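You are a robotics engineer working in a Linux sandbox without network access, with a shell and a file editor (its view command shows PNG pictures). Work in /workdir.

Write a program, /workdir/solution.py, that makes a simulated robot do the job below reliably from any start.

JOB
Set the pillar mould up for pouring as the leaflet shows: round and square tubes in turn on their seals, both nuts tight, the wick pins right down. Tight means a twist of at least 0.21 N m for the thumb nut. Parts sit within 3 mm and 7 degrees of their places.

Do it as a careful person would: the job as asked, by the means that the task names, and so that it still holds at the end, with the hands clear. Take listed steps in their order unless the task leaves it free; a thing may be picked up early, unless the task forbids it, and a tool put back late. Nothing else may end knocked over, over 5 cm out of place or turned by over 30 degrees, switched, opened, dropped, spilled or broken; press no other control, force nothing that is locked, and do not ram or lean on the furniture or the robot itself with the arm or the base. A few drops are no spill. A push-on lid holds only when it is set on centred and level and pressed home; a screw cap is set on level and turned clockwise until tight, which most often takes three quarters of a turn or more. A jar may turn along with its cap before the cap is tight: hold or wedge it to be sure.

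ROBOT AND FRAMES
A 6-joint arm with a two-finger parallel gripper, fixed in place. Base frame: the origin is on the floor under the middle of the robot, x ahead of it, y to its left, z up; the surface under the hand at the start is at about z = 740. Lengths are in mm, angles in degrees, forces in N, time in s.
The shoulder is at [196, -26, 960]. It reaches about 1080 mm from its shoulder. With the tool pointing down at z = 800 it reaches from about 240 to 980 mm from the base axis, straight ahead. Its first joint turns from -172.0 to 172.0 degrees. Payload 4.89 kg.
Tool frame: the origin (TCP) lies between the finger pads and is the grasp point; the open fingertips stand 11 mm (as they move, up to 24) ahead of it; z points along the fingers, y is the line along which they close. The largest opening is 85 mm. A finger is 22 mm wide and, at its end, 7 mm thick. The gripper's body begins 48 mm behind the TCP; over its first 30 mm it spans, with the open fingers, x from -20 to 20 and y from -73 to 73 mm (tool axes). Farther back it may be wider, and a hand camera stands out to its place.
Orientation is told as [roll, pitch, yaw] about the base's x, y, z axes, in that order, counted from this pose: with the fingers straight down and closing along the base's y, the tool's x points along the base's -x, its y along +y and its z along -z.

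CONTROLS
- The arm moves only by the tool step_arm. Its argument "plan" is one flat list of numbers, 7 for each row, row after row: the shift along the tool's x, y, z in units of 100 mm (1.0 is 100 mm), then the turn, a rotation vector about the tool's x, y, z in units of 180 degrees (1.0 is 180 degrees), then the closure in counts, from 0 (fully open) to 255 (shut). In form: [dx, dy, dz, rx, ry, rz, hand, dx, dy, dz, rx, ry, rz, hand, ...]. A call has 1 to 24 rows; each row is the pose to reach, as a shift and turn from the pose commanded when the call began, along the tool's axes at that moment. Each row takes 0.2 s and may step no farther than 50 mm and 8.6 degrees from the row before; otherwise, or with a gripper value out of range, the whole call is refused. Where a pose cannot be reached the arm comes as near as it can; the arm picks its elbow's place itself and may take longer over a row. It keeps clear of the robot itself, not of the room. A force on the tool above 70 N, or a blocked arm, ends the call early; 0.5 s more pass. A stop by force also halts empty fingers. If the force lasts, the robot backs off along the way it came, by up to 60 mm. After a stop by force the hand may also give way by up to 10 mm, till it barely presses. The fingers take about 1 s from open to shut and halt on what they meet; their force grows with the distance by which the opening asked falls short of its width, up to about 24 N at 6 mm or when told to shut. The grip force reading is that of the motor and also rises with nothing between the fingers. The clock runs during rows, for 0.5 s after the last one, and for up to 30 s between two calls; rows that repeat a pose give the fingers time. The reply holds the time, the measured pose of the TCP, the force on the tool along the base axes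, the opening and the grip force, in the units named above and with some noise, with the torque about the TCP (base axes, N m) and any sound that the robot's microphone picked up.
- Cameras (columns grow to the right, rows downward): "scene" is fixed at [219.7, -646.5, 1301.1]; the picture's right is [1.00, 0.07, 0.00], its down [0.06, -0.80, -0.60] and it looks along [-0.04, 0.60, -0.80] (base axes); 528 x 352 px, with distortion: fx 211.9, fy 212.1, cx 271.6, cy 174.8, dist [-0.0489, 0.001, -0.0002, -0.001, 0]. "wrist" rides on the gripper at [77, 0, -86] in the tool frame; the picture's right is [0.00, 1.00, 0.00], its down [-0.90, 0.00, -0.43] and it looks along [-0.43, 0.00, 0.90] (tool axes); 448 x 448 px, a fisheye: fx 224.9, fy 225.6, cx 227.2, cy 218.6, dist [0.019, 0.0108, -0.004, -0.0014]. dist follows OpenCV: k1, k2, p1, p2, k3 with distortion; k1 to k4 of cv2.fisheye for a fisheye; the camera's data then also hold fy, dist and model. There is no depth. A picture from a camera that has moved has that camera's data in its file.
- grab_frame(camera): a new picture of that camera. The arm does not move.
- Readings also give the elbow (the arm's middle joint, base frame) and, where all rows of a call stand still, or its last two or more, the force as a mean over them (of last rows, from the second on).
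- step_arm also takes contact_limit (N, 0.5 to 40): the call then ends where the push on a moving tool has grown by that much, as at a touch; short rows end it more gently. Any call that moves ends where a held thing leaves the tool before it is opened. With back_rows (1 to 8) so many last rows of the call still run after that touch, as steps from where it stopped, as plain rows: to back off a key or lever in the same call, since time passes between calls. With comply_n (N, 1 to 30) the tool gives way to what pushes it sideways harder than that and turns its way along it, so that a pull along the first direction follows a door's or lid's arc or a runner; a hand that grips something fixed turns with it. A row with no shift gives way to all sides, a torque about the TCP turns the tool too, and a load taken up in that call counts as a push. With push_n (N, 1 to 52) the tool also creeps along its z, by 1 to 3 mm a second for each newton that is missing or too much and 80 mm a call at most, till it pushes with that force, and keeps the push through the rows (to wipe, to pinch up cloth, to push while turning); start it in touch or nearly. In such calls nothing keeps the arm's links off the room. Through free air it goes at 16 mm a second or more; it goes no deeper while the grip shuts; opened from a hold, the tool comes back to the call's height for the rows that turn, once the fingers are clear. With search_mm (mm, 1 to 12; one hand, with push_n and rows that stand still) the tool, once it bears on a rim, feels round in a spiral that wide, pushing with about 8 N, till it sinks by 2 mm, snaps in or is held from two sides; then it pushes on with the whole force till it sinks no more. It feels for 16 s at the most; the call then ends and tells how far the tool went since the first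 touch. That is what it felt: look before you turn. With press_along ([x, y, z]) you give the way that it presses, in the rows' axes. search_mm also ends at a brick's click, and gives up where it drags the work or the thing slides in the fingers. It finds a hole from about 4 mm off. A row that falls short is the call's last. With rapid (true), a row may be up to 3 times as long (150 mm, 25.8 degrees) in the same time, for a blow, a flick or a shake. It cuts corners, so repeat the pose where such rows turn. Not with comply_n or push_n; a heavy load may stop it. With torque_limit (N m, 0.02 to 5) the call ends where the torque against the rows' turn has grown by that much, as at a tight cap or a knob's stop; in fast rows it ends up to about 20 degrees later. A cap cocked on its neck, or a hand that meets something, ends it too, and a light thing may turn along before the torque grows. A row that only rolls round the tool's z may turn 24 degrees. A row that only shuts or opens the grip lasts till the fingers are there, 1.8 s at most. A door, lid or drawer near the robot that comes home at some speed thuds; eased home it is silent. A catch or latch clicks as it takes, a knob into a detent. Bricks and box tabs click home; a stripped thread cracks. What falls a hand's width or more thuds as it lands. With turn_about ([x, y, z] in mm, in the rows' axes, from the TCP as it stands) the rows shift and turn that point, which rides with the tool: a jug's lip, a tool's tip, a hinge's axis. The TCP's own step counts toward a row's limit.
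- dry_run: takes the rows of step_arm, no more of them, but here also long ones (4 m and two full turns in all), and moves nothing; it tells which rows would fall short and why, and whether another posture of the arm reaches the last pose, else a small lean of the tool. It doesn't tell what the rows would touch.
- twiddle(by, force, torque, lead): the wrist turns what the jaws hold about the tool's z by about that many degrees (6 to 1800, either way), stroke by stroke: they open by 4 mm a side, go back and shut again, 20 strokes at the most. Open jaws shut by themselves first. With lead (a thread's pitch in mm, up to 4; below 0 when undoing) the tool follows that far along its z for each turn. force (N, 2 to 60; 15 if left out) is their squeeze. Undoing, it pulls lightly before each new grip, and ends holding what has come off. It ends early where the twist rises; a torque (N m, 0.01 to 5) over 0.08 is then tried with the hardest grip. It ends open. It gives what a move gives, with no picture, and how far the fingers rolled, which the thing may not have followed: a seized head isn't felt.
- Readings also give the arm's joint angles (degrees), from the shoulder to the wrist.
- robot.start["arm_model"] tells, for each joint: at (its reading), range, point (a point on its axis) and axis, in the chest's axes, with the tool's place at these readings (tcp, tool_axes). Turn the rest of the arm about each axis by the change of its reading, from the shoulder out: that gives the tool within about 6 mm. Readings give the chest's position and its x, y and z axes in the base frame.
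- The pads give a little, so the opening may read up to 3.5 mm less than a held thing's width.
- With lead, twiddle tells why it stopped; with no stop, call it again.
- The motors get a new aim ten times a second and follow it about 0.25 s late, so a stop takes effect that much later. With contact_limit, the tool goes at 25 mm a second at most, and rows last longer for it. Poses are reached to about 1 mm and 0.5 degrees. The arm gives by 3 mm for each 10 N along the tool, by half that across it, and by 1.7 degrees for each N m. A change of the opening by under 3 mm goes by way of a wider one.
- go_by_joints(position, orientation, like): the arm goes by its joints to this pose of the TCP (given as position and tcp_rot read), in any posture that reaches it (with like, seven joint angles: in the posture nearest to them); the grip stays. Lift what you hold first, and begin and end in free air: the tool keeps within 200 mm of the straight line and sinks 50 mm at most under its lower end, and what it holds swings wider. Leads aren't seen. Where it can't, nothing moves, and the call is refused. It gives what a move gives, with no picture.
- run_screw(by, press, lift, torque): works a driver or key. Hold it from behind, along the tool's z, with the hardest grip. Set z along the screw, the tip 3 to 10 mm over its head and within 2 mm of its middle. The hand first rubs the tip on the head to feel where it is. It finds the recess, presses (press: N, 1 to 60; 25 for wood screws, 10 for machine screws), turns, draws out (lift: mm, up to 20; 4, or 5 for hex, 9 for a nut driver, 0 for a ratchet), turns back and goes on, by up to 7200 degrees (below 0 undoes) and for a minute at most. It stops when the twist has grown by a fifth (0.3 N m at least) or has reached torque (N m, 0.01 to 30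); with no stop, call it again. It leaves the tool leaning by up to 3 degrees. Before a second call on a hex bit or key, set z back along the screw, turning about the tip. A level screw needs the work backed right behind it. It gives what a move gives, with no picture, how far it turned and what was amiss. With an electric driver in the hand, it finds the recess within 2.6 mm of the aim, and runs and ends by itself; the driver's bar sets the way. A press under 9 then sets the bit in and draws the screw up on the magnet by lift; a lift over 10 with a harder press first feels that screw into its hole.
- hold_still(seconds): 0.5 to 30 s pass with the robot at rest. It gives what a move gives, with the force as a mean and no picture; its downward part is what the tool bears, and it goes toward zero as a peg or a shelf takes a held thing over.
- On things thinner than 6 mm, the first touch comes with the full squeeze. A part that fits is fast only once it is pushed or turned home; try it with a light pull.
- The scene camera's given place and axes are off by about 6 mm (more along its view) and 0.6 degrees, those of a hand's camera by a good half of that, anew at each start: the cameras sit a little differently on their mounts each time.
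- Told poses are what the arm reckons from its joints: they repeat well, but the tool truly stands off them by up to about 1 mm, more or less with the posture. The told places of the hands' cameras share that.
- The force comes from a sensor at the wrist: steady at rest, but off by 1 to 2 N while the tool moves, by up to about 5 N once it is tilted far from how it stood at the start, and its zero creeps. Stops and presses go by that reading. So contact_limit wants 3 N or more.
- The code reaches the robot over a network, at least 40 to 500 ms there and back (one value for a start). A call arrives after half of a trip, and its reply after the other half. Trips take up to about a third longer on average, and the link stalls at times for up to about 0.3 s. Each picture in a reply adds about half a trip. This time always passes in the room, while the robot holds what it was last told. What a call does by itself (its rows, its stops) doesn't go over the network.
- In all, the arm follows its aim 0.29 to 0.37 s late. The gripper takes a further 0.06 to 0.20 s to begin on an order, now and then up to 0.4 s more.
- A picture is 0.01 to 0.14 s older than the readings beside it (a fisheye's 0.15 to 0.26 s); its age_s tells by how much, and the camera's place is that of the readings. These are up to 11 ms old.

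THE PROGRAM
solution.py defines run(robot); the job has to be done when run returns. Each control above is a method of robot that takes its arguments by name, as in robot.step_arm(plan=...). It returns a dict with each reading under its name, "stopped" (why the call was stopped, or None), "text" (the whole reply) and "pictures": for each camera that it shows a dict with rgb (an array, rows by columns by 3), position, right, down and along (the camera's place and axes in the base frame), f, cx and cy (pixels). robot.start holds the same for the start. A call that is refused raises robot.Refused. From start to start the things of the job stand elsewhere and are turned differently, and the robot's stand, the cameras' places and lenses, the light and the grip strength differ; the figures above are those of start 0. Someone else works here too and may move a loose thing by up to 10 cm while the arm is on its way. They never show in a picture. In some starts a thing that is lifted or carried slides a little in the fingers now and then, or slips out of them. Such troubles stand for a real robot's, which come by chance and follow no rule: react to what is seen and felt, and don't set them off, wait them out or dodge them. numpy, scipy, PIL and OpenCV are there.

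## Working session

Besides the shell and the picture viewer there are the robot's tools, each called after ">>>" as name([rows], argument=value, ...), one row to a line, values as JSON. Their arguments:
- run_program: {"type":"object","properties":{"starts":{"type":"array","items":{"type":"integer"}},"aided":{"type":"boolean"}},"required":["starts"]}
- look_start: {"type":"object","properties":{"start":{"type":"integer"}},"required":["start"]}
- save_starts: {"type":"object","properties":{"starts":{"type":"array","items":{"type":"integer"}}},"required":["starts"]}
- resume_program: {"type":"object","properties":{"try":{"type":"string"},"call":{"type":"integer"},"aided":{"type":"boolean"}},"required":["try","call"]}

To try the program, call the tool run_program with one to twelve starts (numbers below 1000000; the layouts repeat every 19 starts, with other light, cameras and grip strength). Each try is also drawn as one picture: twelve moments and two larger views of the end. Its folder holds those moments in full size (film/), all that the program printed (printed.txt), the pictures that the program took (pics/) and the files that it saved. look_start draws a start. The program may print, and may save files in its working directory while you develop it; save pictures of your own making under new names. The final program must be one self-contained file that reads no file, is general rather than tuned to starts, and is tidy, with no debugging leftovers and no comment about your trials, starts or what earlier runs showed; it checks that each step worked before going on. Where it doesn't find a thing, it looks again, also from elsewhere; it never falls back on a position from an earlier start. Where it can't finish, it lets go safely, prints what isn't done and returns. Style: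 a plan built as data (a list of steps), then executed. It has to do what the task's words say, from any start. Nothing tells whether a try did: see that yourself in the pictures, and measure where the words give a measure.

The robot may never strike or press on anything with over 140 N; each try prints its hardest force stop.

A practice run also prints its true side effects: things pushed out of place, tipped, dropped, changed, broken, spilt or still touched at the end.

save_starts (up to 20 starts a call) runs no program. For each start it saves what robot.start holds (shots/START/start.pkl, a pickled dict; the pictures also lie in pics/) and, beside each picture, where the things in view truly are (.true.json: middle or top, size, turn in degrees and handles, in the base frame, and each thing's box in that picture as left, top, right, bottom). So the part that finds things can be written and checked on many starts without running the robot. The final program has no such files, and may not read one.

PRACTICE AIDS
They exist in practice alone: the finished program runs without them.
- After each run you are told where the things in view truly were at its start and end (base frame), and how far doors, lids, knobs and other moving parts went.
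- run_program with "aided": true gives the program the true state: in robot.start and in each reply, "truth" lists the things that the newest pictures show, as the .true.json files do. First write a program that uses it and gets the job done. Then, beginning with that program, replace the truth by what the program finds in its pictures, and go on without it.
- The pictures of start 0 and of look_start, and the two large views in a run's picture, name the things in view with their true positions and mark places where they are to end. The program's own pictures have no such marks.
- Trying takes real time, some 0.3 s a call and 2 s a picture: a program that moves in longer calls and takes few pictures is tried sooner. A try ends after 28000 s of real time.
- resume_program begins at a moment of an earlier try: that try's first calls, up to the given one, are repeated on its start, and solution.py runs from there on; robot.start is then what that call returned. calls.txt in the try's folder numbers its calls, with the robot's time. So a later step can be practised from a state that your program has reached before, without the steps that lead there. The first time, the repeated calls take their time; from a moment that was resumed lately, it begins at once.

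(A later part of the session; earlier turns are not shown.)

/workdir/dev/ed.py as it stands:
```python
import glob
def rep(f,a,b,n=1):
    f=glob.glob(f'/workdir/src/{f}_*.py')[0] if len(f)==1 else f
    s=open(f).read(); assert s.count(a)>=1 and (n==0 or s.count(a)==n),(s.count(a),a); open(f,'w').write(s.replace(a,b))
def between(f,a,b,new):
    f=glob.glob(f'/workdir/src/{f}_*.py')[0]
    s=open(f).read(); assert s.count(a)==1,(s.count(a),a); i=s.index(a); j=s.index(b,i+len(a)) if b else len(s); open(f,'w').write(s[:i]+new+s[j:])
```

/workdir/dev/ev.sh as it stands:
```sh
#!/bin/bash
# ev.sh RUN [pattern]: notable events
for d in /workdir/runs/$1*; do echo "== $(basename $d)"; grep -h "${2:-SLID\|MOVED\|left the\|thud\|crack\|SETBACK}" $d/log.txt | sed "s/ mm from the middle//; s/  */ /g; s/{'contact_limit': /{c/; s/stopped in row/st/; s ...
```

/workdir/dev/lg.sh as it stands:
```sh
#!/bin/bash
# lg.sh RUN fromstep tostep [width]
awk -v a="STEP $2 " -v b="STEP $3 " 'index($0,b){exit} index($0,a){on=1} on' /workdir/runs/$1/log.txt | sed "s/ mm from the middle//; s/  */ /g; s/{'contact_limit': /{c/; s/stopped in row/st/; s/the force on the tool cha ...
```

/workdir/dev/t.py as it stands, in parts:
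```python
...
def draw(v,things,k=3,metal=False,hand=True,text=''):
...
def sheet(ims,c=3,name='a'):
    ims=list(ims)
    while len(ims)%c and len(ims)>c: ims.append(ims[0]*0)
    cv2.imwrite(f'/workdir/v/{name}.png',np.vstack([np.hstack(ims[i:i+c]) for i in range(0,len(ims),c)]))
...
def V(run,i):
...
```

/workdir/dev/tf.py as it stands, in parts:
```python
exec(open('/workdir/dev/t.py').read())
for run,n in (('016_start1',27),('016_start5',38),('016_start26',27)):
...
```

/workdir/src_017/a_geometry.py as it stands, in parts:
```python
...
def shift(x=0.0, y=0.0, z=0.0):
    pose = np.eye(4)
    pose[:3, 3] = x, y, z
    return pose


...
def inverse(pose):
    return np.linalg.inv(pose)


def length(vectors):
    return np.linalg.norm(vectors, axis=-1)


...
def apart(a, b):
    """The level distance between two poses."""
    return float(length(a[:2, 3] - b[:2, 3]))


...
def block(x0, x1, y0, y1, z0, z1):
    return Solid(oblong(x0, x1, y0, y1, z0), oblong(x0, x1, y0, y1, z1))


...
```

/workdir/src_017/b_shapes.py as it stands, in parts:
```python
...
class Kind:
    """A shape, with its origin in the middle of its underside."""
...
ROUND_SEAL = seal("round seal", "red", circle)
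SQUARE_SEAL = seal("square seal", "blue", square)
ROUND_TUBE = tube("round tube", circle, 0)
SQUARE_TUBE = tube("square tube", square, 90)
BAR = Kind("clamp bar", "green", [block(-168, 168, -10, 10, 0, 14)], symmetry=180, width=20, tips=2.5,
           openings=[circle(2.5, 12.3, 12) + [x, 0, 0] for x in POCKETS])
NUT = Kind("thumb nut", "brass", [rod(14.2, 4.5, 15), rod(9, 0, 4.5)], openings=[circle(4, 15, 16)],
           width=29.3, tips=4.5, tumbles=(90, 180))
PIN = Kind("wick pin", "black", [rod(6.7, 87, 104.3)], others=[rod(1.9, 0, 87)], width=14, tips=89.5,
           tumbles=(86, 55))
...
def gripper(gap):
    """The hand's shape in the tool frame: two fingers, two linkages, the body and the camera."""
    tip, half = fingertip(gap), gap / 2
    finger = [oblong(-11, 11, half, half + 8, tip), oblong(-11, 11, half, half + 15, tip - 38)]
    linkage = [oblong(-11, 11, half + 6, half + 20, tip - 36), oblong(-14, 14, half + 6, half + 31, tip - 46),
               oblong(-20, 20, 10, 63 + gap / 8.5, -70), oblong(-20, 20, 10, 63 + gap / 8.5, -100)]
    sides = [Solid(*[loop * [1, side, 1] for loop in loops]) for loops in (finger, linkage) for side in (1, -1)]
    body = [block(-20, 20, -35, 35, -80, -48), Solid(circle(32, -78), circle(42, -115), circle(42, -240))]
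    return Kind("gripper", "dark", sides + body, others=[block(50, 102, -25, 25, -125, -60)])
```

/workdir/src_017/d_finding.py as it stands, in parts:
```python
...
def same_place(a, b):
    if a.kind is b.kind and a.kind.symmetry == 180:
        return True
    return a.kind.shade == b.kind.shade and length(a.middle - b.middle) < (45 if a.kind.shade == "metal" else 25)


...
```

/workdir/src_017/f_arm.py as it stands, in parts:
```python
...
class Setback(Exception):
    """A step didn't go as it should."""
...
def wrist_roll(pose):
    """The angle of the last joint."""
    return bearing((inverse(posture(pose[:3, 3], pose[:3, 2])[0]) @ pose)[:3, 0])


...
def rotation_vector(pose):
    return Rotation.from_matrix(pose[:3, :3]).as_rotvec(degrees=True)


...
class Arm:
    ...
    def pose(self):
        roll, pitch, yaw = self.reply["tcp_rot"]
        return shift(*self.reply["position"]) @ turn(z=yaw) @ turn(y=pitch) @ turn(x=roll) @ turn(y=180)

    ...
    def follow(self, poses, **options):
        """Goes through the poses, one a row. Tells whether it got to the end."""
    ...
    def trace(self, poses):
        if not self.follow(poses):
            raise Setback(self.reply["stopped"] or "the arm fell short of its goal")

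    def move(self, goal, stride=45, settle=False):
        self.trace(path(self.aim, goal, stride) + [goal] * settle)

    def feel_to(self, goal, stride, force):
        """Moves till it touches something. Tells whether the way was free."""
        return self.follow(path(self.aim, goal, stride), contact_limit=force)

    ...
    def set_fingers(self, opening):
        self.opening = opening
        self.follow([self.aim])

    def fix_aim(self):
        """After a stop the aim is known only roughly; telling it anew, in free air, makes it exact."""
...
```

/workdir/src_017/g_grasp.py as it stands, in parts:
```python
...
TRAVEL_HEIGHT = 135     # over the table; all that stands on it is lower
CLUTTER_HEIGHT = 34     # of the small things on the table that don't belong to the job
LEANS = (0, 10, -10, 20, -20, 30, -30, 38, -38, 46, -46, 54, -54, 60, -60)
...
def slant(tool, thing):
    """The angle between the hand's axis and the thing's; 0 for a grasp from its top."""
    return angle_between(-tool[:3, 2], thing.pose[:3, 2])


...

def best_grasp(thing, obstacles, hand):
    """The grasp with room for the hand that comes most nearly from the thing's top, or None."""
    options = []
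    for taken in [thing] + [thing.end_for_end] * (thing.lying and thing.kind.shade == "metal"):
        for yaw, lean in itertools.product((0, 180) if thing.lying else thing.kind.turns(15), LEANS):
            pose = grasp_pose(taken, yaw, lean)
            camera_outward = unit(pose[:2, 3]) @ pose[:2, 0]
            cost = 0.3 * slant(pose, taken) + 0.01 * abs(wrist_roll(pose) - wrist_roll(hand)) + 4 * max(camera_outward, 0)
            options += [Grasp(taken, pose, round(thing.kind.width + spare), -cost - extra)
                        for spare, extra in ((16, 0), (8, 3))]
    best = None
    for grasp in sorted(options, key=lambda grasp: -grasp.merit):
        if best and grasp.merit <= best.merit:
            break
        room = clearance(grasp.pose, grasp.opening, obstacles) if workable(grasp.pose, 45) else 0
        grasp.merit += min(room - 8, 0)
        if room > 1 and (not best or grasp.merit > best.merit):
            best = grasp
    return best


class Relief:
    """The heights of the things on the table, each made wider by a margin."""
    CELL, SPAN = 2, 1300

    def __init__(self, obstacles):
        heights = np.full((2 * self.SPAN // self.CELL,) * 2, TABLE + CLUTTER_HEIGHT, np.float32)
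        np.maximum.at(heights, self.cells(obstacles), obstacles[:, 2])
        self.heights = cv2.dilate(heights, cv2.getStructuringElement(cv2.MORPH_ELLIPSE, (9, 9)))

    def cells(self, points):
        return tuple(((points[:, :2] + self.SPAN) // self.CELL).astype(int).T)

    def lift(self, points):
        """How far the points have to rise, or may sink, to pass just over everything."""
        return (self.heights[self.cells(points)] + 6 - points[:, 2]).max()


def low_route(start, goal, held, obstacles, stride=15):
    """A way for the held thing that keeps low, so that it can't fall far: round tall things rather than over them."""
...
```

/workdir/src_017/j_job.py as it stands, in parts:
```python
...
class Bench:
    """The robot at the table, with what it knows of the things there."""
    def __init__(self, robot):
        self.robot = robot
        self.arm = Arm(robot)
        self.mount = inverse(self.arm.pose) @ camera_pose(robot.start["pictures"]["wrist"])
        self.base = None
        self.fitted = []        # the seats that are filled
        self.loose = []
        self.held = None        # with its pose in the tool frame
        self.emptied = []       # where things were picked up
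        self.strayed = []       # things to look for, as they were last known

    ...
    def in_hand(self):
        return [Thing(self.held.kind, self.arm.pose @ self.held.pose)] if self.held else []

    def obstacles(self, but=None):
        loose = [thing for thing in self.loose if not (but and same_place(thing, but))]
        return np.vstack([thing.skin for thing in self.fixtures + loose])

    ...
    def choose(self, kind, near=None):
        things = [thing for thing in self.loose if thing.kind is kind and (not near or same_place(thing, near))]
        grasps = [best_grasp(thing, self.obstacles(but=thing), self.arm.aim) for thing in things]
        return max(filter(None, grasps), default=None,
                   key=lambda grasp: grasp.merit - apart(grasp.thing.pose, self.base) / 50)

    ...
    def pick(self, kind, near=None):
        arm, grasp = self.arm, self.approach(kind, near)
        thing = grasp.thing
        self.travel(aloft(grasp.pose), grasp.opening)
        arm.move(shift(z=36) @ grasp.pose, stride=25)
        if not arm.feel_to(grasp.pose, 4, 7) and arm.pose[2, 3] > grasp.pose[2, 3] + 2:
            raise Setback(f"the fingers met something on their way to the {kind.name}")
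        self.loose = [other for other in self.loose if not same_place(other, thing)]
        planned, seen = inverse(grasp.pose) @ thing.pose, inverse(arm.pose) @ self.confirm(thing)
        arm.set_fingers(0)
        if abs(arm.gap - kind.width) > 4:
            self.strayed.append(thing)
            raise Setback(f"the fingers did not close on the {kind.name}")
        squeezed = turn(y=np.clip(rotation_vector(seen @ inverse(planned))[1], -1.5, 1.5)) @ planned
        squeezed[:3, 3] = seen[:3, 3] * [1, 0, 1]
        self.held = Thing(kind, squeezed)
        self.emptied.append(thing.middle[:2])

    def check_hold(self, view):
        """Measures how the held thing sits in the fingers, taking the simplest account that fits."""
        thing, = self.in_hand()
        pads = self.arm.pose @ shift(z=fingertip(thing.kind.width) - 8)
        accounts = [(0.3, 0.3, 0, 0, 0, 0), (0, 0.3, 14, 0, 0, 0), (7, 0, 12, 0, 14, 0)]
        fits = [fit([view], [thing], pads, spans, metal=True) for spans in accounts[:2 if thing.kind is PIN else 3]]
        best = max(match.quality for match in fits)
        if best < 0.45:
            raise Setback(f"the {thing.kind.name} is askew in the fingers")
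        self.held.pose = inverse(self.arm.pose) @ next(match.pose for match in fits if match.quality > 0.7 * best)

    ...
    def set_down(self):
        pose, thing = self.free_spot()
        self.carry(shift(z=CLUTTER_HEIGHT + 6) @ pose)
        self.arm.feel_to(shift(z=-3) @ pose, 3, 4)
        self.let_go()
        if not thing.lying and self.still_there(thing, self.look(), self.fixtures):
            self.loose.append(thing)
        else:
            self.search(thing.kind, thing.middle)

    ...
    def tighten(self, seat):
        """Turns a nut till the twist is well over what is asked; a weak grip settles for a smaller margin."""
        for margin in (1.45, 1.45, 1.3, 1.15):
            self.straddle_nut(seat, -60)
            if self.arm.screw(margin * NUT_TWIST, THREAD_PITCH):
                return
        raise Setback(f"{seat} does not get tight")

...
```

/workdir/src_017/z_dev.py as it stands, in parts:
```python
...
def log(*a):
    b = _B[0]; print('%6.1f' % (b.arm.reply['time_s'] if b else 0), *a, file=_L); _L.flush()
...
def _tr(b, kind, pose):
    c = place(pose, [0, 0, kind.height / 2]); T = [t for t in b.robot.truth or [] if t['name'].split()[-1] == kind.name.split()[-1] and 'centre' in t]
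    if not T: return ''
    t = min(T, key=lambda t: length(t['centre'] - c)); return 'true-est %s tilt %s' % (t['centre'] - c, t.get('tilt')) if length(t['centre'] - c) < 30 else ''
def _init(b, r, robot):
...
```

```bash
cd /workdir && cat > /tmp/e2.py <<'EOF'
exec(open('/workdir/dev/ed.py').read())
rep('b','two fingers, two linkages, the body and the camera."""','two fingers, two linkages, the body, the camera and a lug behind."""')
rep('b','''    return Kind("gripper", "dark", sides + body, others=[block(50, 102, -25, 25, -125, -60)])''','''    fittings = [block(40, 98, -22, 22, -125, -80), block(-57, -20, -17, 17, -115, -81)]
    return Kind("gripper", "dark", sides + body, others=fittings)''')
rep('g','def best_grasp(thing, obstacles, hand):','def best_grasp(thing, obstacles, hand, blocked=()):')
rep('g','''            cost = 0.3 * slant(pose, taken) + 0.01 * abs(wrist_roll(pose) - wrist_roll(hand)) + 4 * max(camera_outward, 0)
''','''            cost = 0.3 * slant(pose, taken) + 0.01 * abs(wrist_roll(pose) - wrist_roll(hand))
            cost += 4 * max(camera_outward, 0) + 20 * sum(alike(pose, other) for other in blocked)
''')
rep('g','def best_grasp(','''def alike(a, b):
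    return apart(a, b) < 15 and length(rotation_vector(inverse(a) @ b)) < 35


def best_grasp(''')
rep('g','CLUTTER_HEIGHT = 34     # of the small things on the table that don\'t belong to the job','CARRY_HEIGHT = 42       # the small things on the table that don\'t belong to the job are lower\nCARRY_MARGIN = 13       # over the parts, since a held thing may slide down in the fingers')
rep('g','TABLE + CLUTTER_HEIGHT, np.float32)','TABLE + CARRY_HEIGHT, np.float32)')
rep('g','self.cells(obstacles), obstacles[:, 2])','self.cells(obstacles), obstacles[:, 2] + CARRY_MARGIN)')
rep('g','[self.cells(points)] + 6 - points','[self.cells(points)] - points')
rep('g','"""The heights of the things on the table, each made wider by a margin."""','"""The heights at which the things on the table can be passed, with a margin all round."""')
rep('j','CLUTTER_HEIGHT + 6','CARRY_HEIGHT')
rep('j','''        self.strayed = []  ''','''        self.blocked = []       # the grasps on the way to which the hand met something
        self.strayed = []  ''')
rep('j','''    def obstacles(self, but=None):
        loose = [thing for thing in self.loose if not (but and same_place(thing, but))]
        return np.vstack([thing.skin for thing in self.fixtures + loose])''','''    def obstacles(self, but=None, leaflet=True):
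        loose = [thing for thing in self.loose if not (but and same_place(thing, but))]
        return np.vstack([thing.skin for thing in (self.fixtures if leaflet else self.mould) + loose])''')
rep('j','''        grasps = [best_grasp(thing, self.obstacles(but=thing), self.arm.aim) for thing in things]''','''        grasps = [best_grasp(thing, self.obstacles(but=thing), self.arm.aim, self.blocked)
                  or best_grasp(thing, self.obstacles(but=thing, leaflet=False), self.arm.aim, self.blocked)
                  for thing in things]''')
rep('j','''        arm.move(shift(z=36) @ grasp.pose, stride=25)
        if not arm.feel_to(grasp.pose, 4, 7) and arm.pose[2, 3] > grasp.pose[2, 3] + 2:
            raise Setback(f"the fingers met something on their way to the {kind.name}")''','''        free = arm.feel_to(shift(z=40) @ grasp.pose, 10, 7) and arm.feel_to(grasp.pose, 4, 7)
        if not free and arm.pose[2, 3] > grasp.pose[2, 3] + 2:
            self.blocked.append(grasp.pose)
            raise Setback(f"the hand met something on its way to the {kind.name}")''')
rep('j','''        if best < 0.45:
''','''        if best < 0.45 or abs(self.arm.gap - thing.kind.width) > 4:
''')
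rep('j','for margin in (1.45, 1.45, 1.3, 1.15):','for margin in (1.45, 1.4, 1.25, 1.15, 1.05):')
EOF
python3 /tmp/e2.py; cat > dev/x_drop.py <<'EOF'

_rng = [None]; _left = {}
P_DROP = {ROUND_SEAL: .2, SQUARE_SEAL: .2, ROUND_TUBE: .3, SQUARE_TUBE: .3, BAR: .35, NUT: .3, PIN: .45}
def _carry(self, goal):
    if _rng[0] is None: _rng[0] = np.random.default_rng(int(abs(self.mount[0, 3]) * 1e3) % 99991)
    poses = low_route(self.arm.aim, goal, self.held, self.obstacles()) + [goal]; k = self.held.kind
    if _rng[0].random() < P_DROP[k] and slant(np.eye(4), self.held) < 16 and _left.setdefault(k, 2 if k is PIN else 1):
        _left[k] -= 1; n = _rng[0].integers(2, len(poses)); self.arm.trace(poses[:n] + poses[n - 1:n])
        t = self.in_hand()[0]; log('  INJECT', k.name, (inverse(self.base) @ t.pose)[:3, 3])
        self.arm.set_fingers(k.width + 5); self.arm.follow([self.arm.aim] * 2); self.arm.set_fingers(0)
        raise Setback('let go')
    self.arm.trace(poses); self.arm.fix_aim()
Bench.carry = _carry
EOF
python3 dev/build.py extra=dev/x_drop.py "steps=[*range(15),*range(21,99)]" tries=4
```

```text
1608 lines
```

>>> run_program(starts=[3,7,8,10,12,14], aided=true)

```text
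start 3: the program ran to its end; ended at 312 s after 131 calls; force stops 0; side effects: none; picture: runs/020_start3/film.png
truly, at the start (base frame, mm): mould base middle [639.0, -459.0, 800.0], turned -132.0 degrees; round mould seal middle [667.0, -162.0, 750.0], turned -151.0 degrees; round mould tube middle [759.0, -88.0, 772.0], turned 59.0 degrees; wick pin middle [375.0, -610.0, 799.0], turned -139.0 degrees; square mould seal middle [580.0, -365.0, 750.0], turned 153.0 degrees; square mould tube middle [657.0, -325.0, 772.0], turned -137.0 degrees; wick pin middle [402.0, -644.0, 799.0], turned -139.0 degrees; round mould seal middle [353.0, -445.0, 750.0], turned -69.0 degrees; round mould tube middle [842.0, -179.0, 772.0], turned 53.0 degrees; wick pin middle [434.0, -678.0, 799.0], turned -139.0 degrees; square mould seal middle [461.0, -455.0, 750.0], turned 158.0 degrees; square mould tube middle [964.0, -437.0, 772.0], turned 143.0 degrees; wick pin middle [461.0, -711.0, 799.0], turned -139.0 degrees; round mould seal middle [483.0, -306.0, 750.0], turned 38.0 degrees; round mould tube middle [786.0, -262.0, 772.0], turned -115.0 degrees; wick pin middle [492.0, -744.0, 799.0], turned -139.0 degrees
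truly, at the end (base frame, mm): mould base middle [639.0, -459.0, 800.0], turned -132.0 degrees; round mould seal middle [551.0, -350.0, 750.0], turned -140.0 degrees; round mould tube middle [759.0, -88.0, 772.0], turned 59.0 degrees; square mould seal middle [600.0, -502.0, 764.0], turned 138.0 degrees; square mould tube middle [657.0, -325.0, 772.0], turned -137.0 degrees; round mould seal middle [639.0, -458.0, 764.0], turned -42.0 degrees; round mould tube middle [842.0, -179.0, 772.0], turned 53.0 degrees; square mould seal middle [461.0, -455.0, 750.0], turned 158.0 degrees; square mould tube middle [964.0, -437.0, 772.0], turned 143.0 degrees; round mould seal middle [561.0, -545.0, 764.0], turned 138.0 degrees; round mould tube middle [786.0, -262.0, 772.0], turned -115.0 degrees; clamp bar middle [699.0, -537.0, 747.0], turned -132.0 degrees; thumb nut middle [437.0, -544.0, 747.0], turned -26.0 degrees; thumb nut middle [508.0, -635.0, 747.0], turned -71.0 degrees; pin holder middle [433.0, -678.0, 760.0], turned -49.0 degrees; mould leaflet middle [810.0, -667.0, 873.0], turned -128.0 degrees
fit the seals: let go
fit the seals: stopped in row 17: the held thing left the tool; the commanded pose is now the measured one
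fit the seals: the arm fell short of its goal
fit the seals: the arm fell short of its goal
fit the seals: the arm fell short of its goal
fit the seals: the arm fell short of its goal
let go: the arm fell short of its goal
Not done: fit the seals; fit the tubes; fit the clamp bar; put the nuts on; fit the wick pins; press the wick pins down; take the hand away
sim 312 real 407 calls 131 views 36

start 7: the program ran to its end; ended at 1127 s after 422 calls; force stops 0; side effects: none; picture: runs/020_start7/film.png
truly, at the start (base frame, mm): mould base middle [652.0, -367.0, 800.0], turned -140.0 degrees; round mould seal middle [709.0, -150.0, 750.0], turned -35.0 degrees; round mould tube middle [768.0, -111.0, 772.0], turned -130.0 degrees; wick pin middle [340.0, -517.0, 799.0], turned -139.0 degrees; square mould seal middle [633.0, -229.0, 750.0], turned -94.0 degrees; square mould tube middle [807.0, -193.0, 772.0], turned -130.0 degrees; wick pin middle [367.0, -550.0, 799.0], turned -139.0 degrees; round mould seal middle [503.0, -351.0, 750.0], turned 36.0 degrees; round mould tube middle [899.0, -217.0, 772.0], turned 20.0 degrees; wick pin middle [399.0, -584.0, 799.0], turned -139.0 degrees; square mould seal middle [420.0, -387.0, 750.0], turned 26.0 degrees; square mould tube middle [1045.0, -260.0, 772.0], turned 152.0 degrees; wick pin middle [426.0, -618.0, 799.0], turned -139.0 degrees; round mould seal middle [549.0, -280.0, 750.0], turned -89.0 degrees; round mould tube middle [801.0, -402.0, 772.0], turned -147.0 degrees; wick pin middle [457.0, -651.0, 799.0], turned -139.0 degrees
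truly, at the end (base frame, mm): mould base middle [652.0, -367.0, 800.0], turned -140.0 degrees; round mould seal middle [741.0, -293.0, 764.0], turned -50.0 degrees; round mould tube middle [562.0, -442.0, 799.0], turned -165.0 degrees; wick pin middle [340.0, -517.0, 799.0], turned -139.0 degrees; square mould seal middle [607.0, -404.0, 764.0], turned -51.0 degrees; square mould tube middle [607.0, -404.0, 799.0], turned -141.0 degrees; wick pin middle [367.0, -550.0, 799.0], turned -139.0 degrees; round mould seal middle [562.0, -441.0, 764.0], turned 39.0 degrees; round mould tube middle [652.0, -367.0, 799.0], turned 0.0 degrees; wick pin middle [399.0, -584.0, 799.0], turned -139.0 degrees; square mould seal middle [696.0, -330.0, 764.0], turned 39.0 degrees; square mould tube middle [696.0, -330.0, 799.0], turned -141.0 degrees; wick pin middle [426.0, -618.0, 799.0], turned -139.0 degrees; round mould seal middle [652.0, -367.0, 764.0], turned -51.0 degrees; round mould tube middle [742.0, -293.0, 799.0], turned -92.0 degrees; wick pin middle [457.0, -651.0, 799.0], turned -139.0 degrees
fit the seals: let go
fit the tubes: let go
fit the clamp bar: let go
put the nuts on: let go
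put the nuts on: the arm fell short of its goal
put the nuts on: the thumb nut -156 mm from the middle will not go home
put the nuts on: the arm fell short of its goal
Not done: put the nuts on; fit the wick pins; press the wick pins down; take the hand away
sim 1127 real 1466 calls 422 views 109

start 8: the program ran to its end; ended at 1052 s after 484 calls; force stops 0; side effects: none; picture: runs/020_start8/film.png
truly, at the start (base frame, mm): mould base middle [661.0, -379.0, 800.0], turned -142.0 degrees; round mould seal middle [658.0, -168.0, 750.0], turned -136.0 degrees; round mould tube middle [755.0, -148.0, 772.0], turned -127.0 degrees; wick pin middle [363.0, -559.0, 799.0], turned -130.0 degrees; square mould seal middle [607.0, -244.0, 750.0], turned 159.0 degrees; square mould tube middle [818.0, -200.0, 772.0], turned -140.0 degrees; wick pin middle [395.0, -588.0, 799.0], turned -130.0 degrees; round mould seal middle [496.0, -367.0, 750.0], turned 3.0 degrees; round mould tube middle [908.0, -140.0, 772.0], turned 40.0 degrees; wick pin middle [431.0, -617.0, 799.0], turned -130.0 degrees; square mould seal middle [380.0, -449.0, 750.0], turned 35.0 degrees; square mould tube middle [1014.0, -286.0, 772.0], turned 81.0 degrees; wick pin middle [463.0, -646.0, 799.0], turned -130.0 degrees; round mould seal middle [520.0, -278.0, 750.0], turned 141.0 degrees; round mould tube middle [875.0, -259.0, 772.0], turned -113.0 degrees; wick pin middle [499.0, -674.0, 799.0], turned -130.0 degrees
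truly, at the end (base frame, mm): mould base middle [661.0, -379.0, 800.0], turned -142.0 degrees; round mould seal middle [752.0, -307.0, 764.0], turned -142.0 degrees; round mould tube middle [661.0, -379.0, 799.0], turned -153.0 degrees; wick pin middle [661.0, -379.0, 811.0], turned -97.0 degrees; square mould seal middle [615.0, -415.0, 764.0], turned 128.0 degrees; square mould tube middle [615.0, -415.0, 799.0], turned -142.0 degrees; wick pin middle [616.0, -415.0, 811.0], turned -112.0 degrees; round mould seal middle [661.0, -379.0, 764.0], turned 38.0 degrees; round mould tube middle [753.0, -307.0, 799.0], turned 23.0 degrees; wick pin middle [536.0, -644.0, 745.0], turned 157.0 degrees; square mould seal middle [707.0, -344.0, 764.0], turned 38.0 degrees; square mould tube middle [707.0, -344.0, 799.0], turned 128.0 degrees; wick pin middle [706.0, -343.0, 811.0], turned -176.0 degrees; round mould seal middle [570.0, -451.0, 764.0], turned 128.0 degrees; round mould tube middle [570.0, -451.0, 799.0], turned -120.0 degrees; wick pin middle [570.0, -450.0, 811.0], turned -127.0 degrees
fit the tubes: let go
put the nuts on: let go
fit the wick pins: let go
fit the wick pins: let go
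fit the wick pins: no wick pin is to be seen where the hand can take it
fit the wick pins: no wick pin is to be seen where the hand can take it
fit the wick pins: no wick pin is to be seen where the hand can take it
fit the wick pins: no wick pin is to be seen where the hand can take it
Not done: fit the wick pins; press the wick pins down; take the hand away
sim 1052 real 1225 calls 484 views 131

start 10: the program ran to its end; ended at 749 s after 296 calls; force stops 0; side effects: none; picture: runs/020_start10/film.png
truly, at the start (base frame, mm): mould base middle [694.0, -455.0, 800.0], turned -142.0 degrees; round mould seal middle [717.0, -257.0, 750.0], turned -143.0 degrees; round mould tube middle [886.0, -165.0, 772.0], turned -65.0 degrees; wick pin middle [441.0, -576.0, 799.0], turned -139.0 degrees; square mould seal middle [641.0, -214.0, 750.0], turned 109.0 degrees; square mould tube middle [825.0, -232.0, 772.0], turned -163.0 degrees; wick pin middle [468.0, -610.0, 799.0], turned -139.0 degrees; round mould seal middle [549.0, -344.0, 750.0], turned -102.0 degrees; round mould tube middle [950.0, -235.0, 772.0], turned 101.0 degrees; wick pin middle [499.0, -644.0, 799.0], turned -139.0 degrees; square mould seal middle [449.0, -402.0, 750.0], turned -56.0 degrees; square mould tube middle [1021.0, -294.0, 772.0], turned 91.0 degrees; wick pin middle [526.0, -678.0, 799.0], turned -139.0 degrees; round mould seal middle [642.0, -364.0, 750.0], turned 67.0 degrees; round mould tube middle [879.0, -285.0, 772.0], turned -20.0 degrees; wick pin middle [557.0, -711.0, 799.0], turned -139.0 degrees
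truly, at the end (base frame, mm): mould base middle [694.0, -455.0, 800.0], turned -142.0 degrees; round mould seal middle [786.0, -384.0, 764.0], turned -142.0 degrees; round mould tube middle [785.0, -384.0, 799.0], turned 109.0 degrees; wick pin middle [441.0, -576.0, 799.0], turned -139.0 degrees; square mould seal middle [649.0, -491.0, 764.0], turned 38.0 degrees; square mould tube middle [649.0, -492.0, 799.0], turned -142.0 degrees; wick pin middle [468.0, -610.0, 799.0], turned -139.0 degrees; round mould seal middle [694.0, -456.0, 764.0], turned -142.0 degrees; round mould tube middle [695.0, -456.0, 799.0], turned 80.0 degrees; wick pin middle [499.0, -644.0, 799.0], turned -139.0 degrees; square mould seal middle [740.0, -420.0, 764.0], turned 38.0 degrees; square mould tube middle [740.0, -420.0, 799.0], turned 128.0 degrees; wick pin middle [526.0, -678.0, 799.0], turned -139.0 degrees; round mould seal middle [603.0, -527.0, 764.0], turned -52.0 degrees; round mould tube middle [603.0, -527.0, 799.0], turned 24.0 degrees; wick pin middle [557.0, -711.0, 799.0], turned -139.0 degrees
fit the seals: let go
fit the tubes: stopped in row 16: the held thing left the tool; the commanded pose is now the measured one
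fit the clamp bar: let go
fit the clamp bar: no clamp bar is to be seen where the hand can take it
fit the clamp bar: no clamp bar is to be seen where the hand can take it
fit the clamp bar: no clamp bar is to be seen where the hand can take it
Not done: fit the clamp bar; put the nuts on; fit the wick pins; press the wick pins down; take the hand away
sim 748 real 905 calls 296 views 84

start 12: the program ran to its end; ended at 2044 s after 758 calls; force stops 0; side effects: none; picture: runs/020_start12/film.png
truly, at the start (base frame, mm): mould base middle [600.0, -450.0, 800.0], turned -127.0 degrees; round mould seal middle [556.0, -229.0, 750.0], turned 67.0 degrees; round mould tube middle [727.0, -165.0, 772.0], turned -141.0 degrees; wick pin middle [230.0, -574.0, 799.0], turned -124.0 degrees; square mould seal middle [476.0, -408.0, 750.0], turned -167.0 degrees; square mould tube middle [666.0, -242.0, 772.0], turned -123.0 degrees; wick pin middle [265.0, -600.0, 799.0], turned -124.0 degrees; round mould seal middle [404.0, -350.0, 750.0], turned -149.0 degrees; round mould tube middle [850.0, -252.0, 772.0], turned -80.0 degrees; wick pin middle [304.0, -624.0, 799.0], turned -124.0 degrees; square mould seal middle [397.0, -460.0, 750.0], turned -106.0 degrees; square mould tube middle [845.0, -413.0, 772.0], turned -84.0 degrees; wick pin middle [339.0, -650.0, 799.0], turned -124.0 degrees; round mould seal middle [448.0, -290.0, 750.0], turned -117.0 degrees; round mould tube middle [753.0, -234.0, 772.0], turned -139.0 degrees; wick pin middle [377.0, -674.0, 799.0], turned -124.0 degrees
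truly, at the end (base frame, mm): mould base middle [600.0, -449.0, 800.0], turned -127.0 degrees; round mould seal middle [600.0, -449.0, 764.0], turned 53.0 degrees; round mould tube middle [600.0, -449.0, 799.0], turned -116.0 degrees; wick pin middle [600.0, -450.0, 811.0], turned -82.0 degrees; square mould seal middle [565.0, -496.0, 764.0], turned -127.0 degrees; square mould tube middle [565.0, -496.0, 799.0], turned -127.0 degrees; wick pin middle [565.0, -496.0, 811.0], turned -97.0 degrees; round mould seal middle [529.0, -542.0, 764.0], turned -127.0 degrees; round mould tube middle [670.0, -357.0, 799.0], turned -12.0 degrees; wick pin middle [530.0, -542.0, 811.0], turned -97.0 degrees; square mould seal middle [635.0, -403.0, 764.0], turned -36.0 degrees; square mould tube middle [635.0, -403.0, 799.0], turned -37.0 degrees; wick pin middle [635.0, -403.0, 811.0], turned -71.0 degrees; round mould seal middle [670.0, -357.0, 764.0], turned -127.0 degrees; round mould tube middle [530.0, -542.0, 799.0], turned -145.0 degrees; wick pin middle [494.0, -521.0, 760.0], turned -85.0 degrees
fit the tubes: let go
fit the tubes: stopped in row 10: the held thing left the tool; the commanded pose is now the measured one
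fit the tubes: the round tube is not between the fingers
put the nuts on: let go
fit the wick pins: let go
fit the wick pins: let go
fit the wick pins: no wick pin is to be seen where the hand can take it
fit the wick pins: no wick pin is to be seen where the hand can take it
fit the wick pins: no wick pin is to be seen where the hand can take it
fit the wick pins: no wick pin is to be seen where the hand can take it
Not done: fit the wick pins; press the wick pins down; take the hand away
sim 2043 real 2491 calls 758 views 278

start 14: the program ran to its end; ended at 1877 s after 750 calls; force stops 0; side effects: none; picture: runs/020_start14/film.png
truly, at the start (base frame, mm): mould base middle [477.0, -338.0, 800.0], turned -137.0 degrees; round mould seal middle [492.0, -138.0, 750.0], turned 108.0 degrees; round mould tube middle [557.0, -37.0, 772.0], turned 58.0 degrees; wick pin middle [194.0, -470.0, 799.0], turned -141.0 degrees; square mould seal middle [455.0, -214.0, 750.0], turned 141.0 degrees; square mould tube middle [601.0, -130.0, 772.0], turned 157.0 degrees; wick pin middle [220.0, -505.0, 799.0], turned -141.0 degrees; round mould seal middle [326.0, -335.0, 750.0], turned 147.0 degrees; round mould tube middle [675.0, -176.0, 772.0], turned -119.0 degrees; wick pin middle [251.0, -540.0, 799.0], turned -141.0 degrees; square mould seal middle [201.0, -378.0, 750.0], turned -140.0 degrees; square mould tube middle [821.0, -372.0, 772.0], turned -9.0 degrees; wick pin middle [277.0, -574.0, 799.0], turned -141.0 degrees; round mould seal middle [363.0, -236.0, 750.0], turned 76.0 degrees; round mould tube middle [679.0, -279.0, 772.0], turned 65.0 degrees; wick pin middle [307.0, -608.0, 799.0], turned -141.0 degrees
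truly, at the end (base frame, mm): mould base middle [476.0, -338.0, 800.0], turned -137.0 degrees; round mould seal middle [561.0, -259.0, 764.0], turned 133.0 degrees; round mould tube middle [561.0, -259.0, 799.0], turned 11.0 degrees; wick pin middle [434.0, -378.0, 811.0], turned -107.0 degrees; square mould seal middle [433.0, -377.0, 764.0], turned 133.0 degrees; square mould tube middle [433.0, -377.0, 799.0], turned 134.0 degrees; wick pin middle [519.0, -298.0, 811.0], turned -126.0 degrees; round mould seal middle [477.0, -338.0, 764.0], turned -137.0 degrees; round mould tube middle [477.0, -339.0, 799.0], turned -150.0 degrees; wick pin middle [392.0, -417.0, 811.0], turned -122.0 degrees; square mould seal middle [518.0, -298.0, 764.0], turned -47.0 degrees; square mould tube middle [519.0, -298.0, 799.0], turned -47.0 degrees; wick pin middle [323.0, -818.0, 745.0], turned -22.0 degrees; round mould seal middle [391.0, -417.0, 764.0], turned 133.0 degrees; round mould tube middle [392.0, -417.0, 799.0], turned 63.0 degrees; wick pin middle [477.0, -338.0, 811.0], turned -122.0 degrees
fit the seals: let go
fit the tubes: let go
put the nuts on: let go
fit the wick pins: let go
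fit the wick pins: let go
fit the wick pins: no wick pin is to be seen where the hand can take it
fit the wick pins: no wick pin is to be seen where the hand can take it
fit the wick pins: no wick pin is to be seen where the hand can take it
fit the wick pins: no wick pin is to be seen where the hand can take it
Not done: fit the wick pins; press the wick pins down; take the hand away
sim 1876 real 2315 calls 750 views 271
```

```bash
cd /workdir; dev/ev.sh 020 "SLID\|MOVED\|left the\|crack\|SETBACK\|FALLEN\|SPOT\|INJECT" 135 | grep -v "SETBACK st\|SETBACK let go" | sed 's/array//; s/true-est/te/' | awk '/None|no wick|no clamp/{n++; if(n>2) next} !/None|no wick|no clamp/{n=0} {print}'
```

```text
== 020_start10
 71.2 INJECT round seal [-13.4 71.1 41.8]
 93.0 v13 FALLEN round seal (([ 639.6, -407.7, 746.5]), 0, 'te [ 0.4 -0.3 -0.5] tilt 0') 27s
 392.4 #167 {} [791.7, -274.0, 847.9] gap 0.0 j6 -106.0 st 16: the held thing left the tool; the commanded pose is now the measured one
 414.8 v46 FALLEN round tube (([ 779. , -235.7, 761. ]), 90, 'te [-0. -0.3 0. ] tilt 90') 35s
 499.1 SPOT square tube [ 675. -325. 772.5] tilt 0 lean 30
 570.1 SPOT round tube [ 675. -325. 772.5] tilt 0 lean 44
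 643.0 INJECT clamp bar [ 22.7 -56.2 92.1]
 660.4 v69 FALLEN clamp bar (([ 746.9, -484.4, 747. ]), 0, '') 82s
 708.0 SETBACK no clamp bar is to be seen where the hand can take it v75 0.00/0.00 [831.0, -379.1, 1039.8]
 727.6 SETBACK no clamp bar is to be seen where the hand can take it v79 0.00/0.00 [831.0, -378.7, 1039.8]
== 020_start12
 138.7 v21 hold [ 1.8 -0.2 29.9 0.2 0. ] 0.48/0.62 0.84/0.64 0.86/0.65 SLID te [-0. -0.8 -0.9] tilt 2
 304.9 INJECT round tube [155.1 71.3 42.2]
 324.2 v41 FALLEN round tube (([ 636.1, -282.2, 772.5]), 0, 'te [-0.1 -0.8 -0.5] tilt 0') 44s
 402.0 #182 {} [794.7, -405.2, 846.4] gap 0.0 j6 70.0 st 10: the held thing left the tool; the commanded pose is now the measured one
 417.2 v50 FALLEN square tube (([ 837.7, -403.7, 772.5]), 0, 'te [ 0.3 -0.3 -0.5] tilt 0') 51s
 494.4 SETBACK the round tube is not between the fingers v59 0.00/0.00 [850.1, -251.2, 970.2]
 581.5 INJECT thumb nut [-199.3 18.7 88.8]
 600.5 v70 FALLEN thumb nut (([ 464.1, -595.7, 749.8]), 0, '') 18s
 704.9 INJECT wick pin [-158.1 55.3 42. ]
 723.6 v83 FALLEN wick pin None 15s
 748.6 v86 FALLEN wick pin None 11s
 903.4 INJECT wick pin [-146.3 45.2 51.2]
 921.5 v106 FALLEN wick pin (([ 409. , -566.3, 745.7]), 90, 'te [ 0.4 -0.8 -0.5] tilt 87') 11s
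 988.2 v115 hold [ -0.9 -0. 114.8 -1.5 0. ] 0.98/0.97 0.68/0.29 0.99/0.29 SLID te [-0.2 -1.1 1.8] tilt 0
1056.3 SPOT wick pin [ 475. -425. 748.6] tilt 86 lean 34
1080.3 v123 FALLEN wick pin (([ 475.6, -425.3, 746.6]), 88, 'te [ 0.1 -0.6 -0. ] tilt 87') 12s
1200.1 v146 FALLEN wick pin None 11s
1223.6 v149 FALLEN wick pin None 9s
== 020_start14
 119.9 INJECT round seal [-99.1 96. 42. ]
 137.1 v21 FALLEN round seal (([ 337.9, -336. , 746.5]), 0, 'te [ 0.1 1. -0.5] tilt 0') 27s
 304.0 INJECT square tube [-58.3 0.1 48.5]
 322.5 v42 FALLEN square tube (([ 433.6, -378. , 798.6]), 0, 'te [ 0.4 -0. 0.4] tilt 0') 51s
 516.4 INJECT thumb nut [-210.2 12.4 42.3]
 530.9 v63 FALLEN thumb nut (([ 314.3, -472.8, 749.8]), 0, '') 10s
 627.1 INJECT wick pin [-152.9 36.1 70.4]
 639.4 v76 FALLEN wick pin (([ 327.1, -471.3, 747.5]), 88, 'te [ 0.2 -0. -1.1] tilt 87') 10s
 695.2 INJECT wick pin [-247.1 -42.9 41.6]
 713.0 v85 FALLEN wick pin None 11s
 735.6 v88 FALLEN wick pin None 11s
 951.1 SPOT wick pin [ 525. -450. 748.6] tilt 86 lean 44
 979.3 v116 FALLEN wick pin (([ 525.1, -449.9, 746.8]), 88, 'te [ 0.3 0.2 -0.2] tilt 87') 10s
1088.9 v139 FALLEN wick pin None 10s
1111.1 v142 FALLEN wick pin None 8s
== 020_start3
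 59.3 INJECT round seal [-49.8 115.8 42. ]
 77.6 v13 FALLEN round seal (([ 524.8, -426.1, 746.5]), 0, 'te [ 1.2 0.1 -0.5] tilt 0') 24s
 113.8 #51 {} [560.8, -544.7, 801.0] gap 0.0 j6 -105.7 st 17: the held thing left the tool; the commanded pose is now the measured one
 133.9 v18 FALLEN round seal (([ 560.5, -544. , 761.3]), 2, 'te [ 0.4 -0.9 -1.3] tilt 0') 21s
 227.6 SETBACK the arm fell short of its goal v27 0.93/0.46 [637.1, -451.5, 809.4]
 254.6 SETBACK the arm fell short of its goal v30 0.88/0.47 [638.7, -458.7, 802.7]
 254.6 SPOT round seal [ 525. -325. 746.5] tilt 0 lean 0
 259.9 SPOT round seal [ 525. -325. 746.5] tilt 0 lean 0
 293.4 SETBACK the arm fell short of its goal v34 0.86/0.48 [638.4, -458.5, 802.5]
 293.4 SPOT round seal [ 550. -350. 746.5] tilt 0 lean 0
 298.1 SPOT round seal [ 550. -350. 746.5] tilt 0 lean 0
== 020_start7
 166.7 INJECT square seal [-135. 115.2 41.9]
 186.4 v25 FALLEN square seal (([ 476.4, -362.5, 746.5]), 0, 'te [ 0.6 -0.5 -0.5] tilt 0') 25s
 294.4 INJECT round tube [-58.3 -47.8 47.8]
 314.0 v38 FALLEN round tube (([ 670.5, -479.1, 761. ]), 90, 'te [-0.5 -0.9 0. ] tilt 90') 40s
 468.5 SPOT square tube [ 600. -250. 772.5] tilt 0 lean 30
 540.7 SPOT round tube [ 550. -300. 761.] tilt 90 lean 20
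 573.1 v62 FALLEN round tube (([ 549.5, -305.2, 761. ]), 90, 'te [ 0.5 -0.8 0. ] tilt 90') 26s
 620.3 SPOT round tube [ 550. -300. 772.5] tilt 0 lean 30
 689.2 INJECT clamp bar [ 37.3 -185.3 55.9]
 706.1 v74 FALLEN clamp bar (([ 799.1, -485.7, 747. ]), 0, '') 82s
 796.1 INJECT thumb nut [-156.4 -0.5 133.7]
 814.5 v83 FALLEN thumb nut None 12s
 839.3 v86 FALLEN thumb nut None 11s
 864.4 v89 FALLEN thumb nut (([ 531.5, -465.8, 863.6]), 179, '') 12s
 921.1 v95 hold [-0.3 -0.2 24.8 -0.2 0. ] 0.11/0.62 0.87/0.62 0.86/0.62 SLID 
 923.0 SETBACK the arm fell short of its goal v95 0.86/0.62 [530.4, -467.8, 893.9]
 923.0 SPOT thumb nut [ 550. -300. 749.8] tilt 0 lean 0
1038.8 SETBACK the thumb nut -156 will not go home v102 0.75/0.60 [528.3, -468.9, 896.4]
1038.8 SPOT thumb nut [ 550. -300. 749.8] tilt 0 lean 0
1106.0 v107 hold [ 0. -0.1 24.4 -0.3 0. ] 0.11/0.60 0.89/0.60 0.91/0.60 SLID 
1108.0 SETBACK the arm fell short of its goal v107 0.91/0.60 [530.8, -467.6, 893.3]
1108.0 SPOT thumb nut [ 550. -300. 749.8] tilt 0 lean 0
== 020_start8
 290.4 INJECT round tube [73.5 94.9 42.6]
 308.5 v41 FALLEN round tube (([ 660.4, -258.4, 772.5]), 0, 'te [ 0.6 -0.6 -0.5] tilt 0') 40s
 381.5 SPOT square tube [ 600. -275. 772.5] tilt 0 lean 20
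 514.0 INJECT thumb nut [-200. 6.9 103.6]
 531.3 v65 FALLEN thumb nut (([ 461.9, -471.6, 745.2]), 180, '') 11s
 593.7 SPOT thumb nut [ 575. -300. 754.2] tilt 90 lean 30
 619.5 v74 FALLEN thumb nut (([ 574.3, -299.9, 754.2]), 90, '') 18s
 649.7 SPOT thumb nut [ 575. -300. 749.8] tilt 0 lean 30
 715.5 INJECT wick pin [-147.9 -38.5 78.3]
 728.8 v86 FALLEN wick pin (([ 528.9, -686.5, 746.1]), 87, 'te [ 0.9 -0.5 1.3] tilt 87') 13s
 755.4 INJECT wick pin [-159.5 -58.7 41.9]
 773.3 v91 FALLEN wick pin (([ 516.3, -559.9, 747.1]), 88, 'te [-0.8 -0.7 -0.5] tilt 87') 11s
 904.1 SPOT wick pin [ 575. -300. 748.6] tilt 86 lean 36
 933.7 v108 FALLEN wick pin (([ 577. , -301.8, 747.6]), 87, 'te [ 0.6 -1.2 -0.5] tilt 87') 14s
1001.3 SETBACK no wick pin is to be seen where the hand can take it v118 0.00/0.00 [851.3, -334.0, 1039.7]
1019.3 SETBACK no wick pin is to be seen where the hand can take it v122 0.00/0.00 [852.0, -334.0, 1040.6]
```

```bash
cd /workdir; dev/lg.sh 020_start3 4 5 150 | head -22; cat > /tmp/t1.py <<'EOF'
exec(open('/workdir/dev/t.py').read())
ims=[]
for run,i in (('3',27),('7',83),('10',69),('8',86),('12',83),('12',84),('12',85),('14',85)):
    v=V('020_start'+run,i); b=v.b
    ims.append(draw(v,[],2,hand=False)[60:700,128:768]); cv2.putText(ims[-1],f'{run} v{i}',(5,25),0,.8,(0,0,255),2)
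sheet(ims,3)
EOF
python3 /tmp/t1.py
```

```text
 178.6 STEP 4 fit the seals call 74 real 272
 182.5 v25 observe 2 1 3 2 1 2 1 5
 182.5 grasp round seal [ 352.5 -443.9 0. 21.5] lean 0 roll -93 open 62 merit -0.0 true-est [ 0.5 -1.1 -0.5] tilt 0
 184.6 #79 {c7} [352.8, -444.0, 808.0] F [1.2, 0.4, 0.6] T [-0.1, 0.18, 0.01] gap 61.9 j6 -92.5 
 189.1 #80 {c7} [352.8, -444.1, 768.1] F [1.1, 0.4, 0.3] T [-0.06, 0.17, 0.02] gap 61.9 j6 -92.5 
 194.5 v26 picked [-0.1 0. 28.1 -0.3 0. ] 0.95/0.99 0.54/0.99 gap 46.0
 202.6 v27 hold [-0.2 -0.1 28.1 -0.3 0. ] 0.95/0.64 0.95/0.64 0.95/0.64 true-est [ 0.3 -0.6 0.4] tilt 0
 202.6 v27 mould [-0.2 0.1 0. -0.1] 0.93/0.46 
 204.0 #87 {c6} [638.3, -458.3, 784.8] F [0.9, 0.3, -0.2] T [-0.02, 0.12, 0.0] gap 46.0 j6 -96.5 st 6: force
 206.3 #88 {'push_n': 10, 'search_mm': 3} [638.7, -457.0, 782.0] F [6.7, -16.4, 4.0] T [-0.36, -0.07, -0.21] gap 46.0 j6 -97.2 the tool went since the
 223.9 let go at [ 1.2 0.3 13.9]
 227.6 SETBACK the arm fell short of its goal v27 0.93/0.46 [637.1, -451.5, 809.4]
 230.0 STEP 4 fit the seals call 92 real 324
 232.5 v28 observe 1 1 3 2 1 2 1 5
 232.5 grasp round seal [ 667.9 -162. 0. 29.5] lean 0 roll -57 open 62 merit -0.0 true-est [-0.9 -0. -0.5] tilt 0
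 234.4 #96 {c7} [668.0, -161.8, 807.9] F [0.7, 0.9, 0.8] T [-0.15, 0.13, 0.0] gap 61.9 j6 -56.6 
 238.9 #97 {c7} [667.8, -161.9, 767.9] F [1.0, 0.4, 1.0] T [-0.07, 0.14, 0.0] gap 61.9 j6 -56.6 
 244.0 v29 picked [ 0.4 0. 27.9 0.1 0. ] 0.92/0.99 0.51/0.99 gap 46.0
 253.1 v30 hold [ 0.6 0. 27.9 0.1 0. ] 0.87/0.64 0.87/0.64 0.87/0.63 true-est [-0.2 -0.2 -0.4] tilt 0
 253.1 v30 mould [ 0.1 -0.1 0. -0.1] 0.88/0.47 
 253.1 #103 {} [638.7, -458.7, 802.7] F [-3.8, 5.7, 27.5] T [0.17, 0.32, 0.0] gap 46.0 j6 -96.6 
 254.6 SETBACK the arm fell short of its goal v30 0.88/0.47 [638.7, -458.7, 802.7]
```

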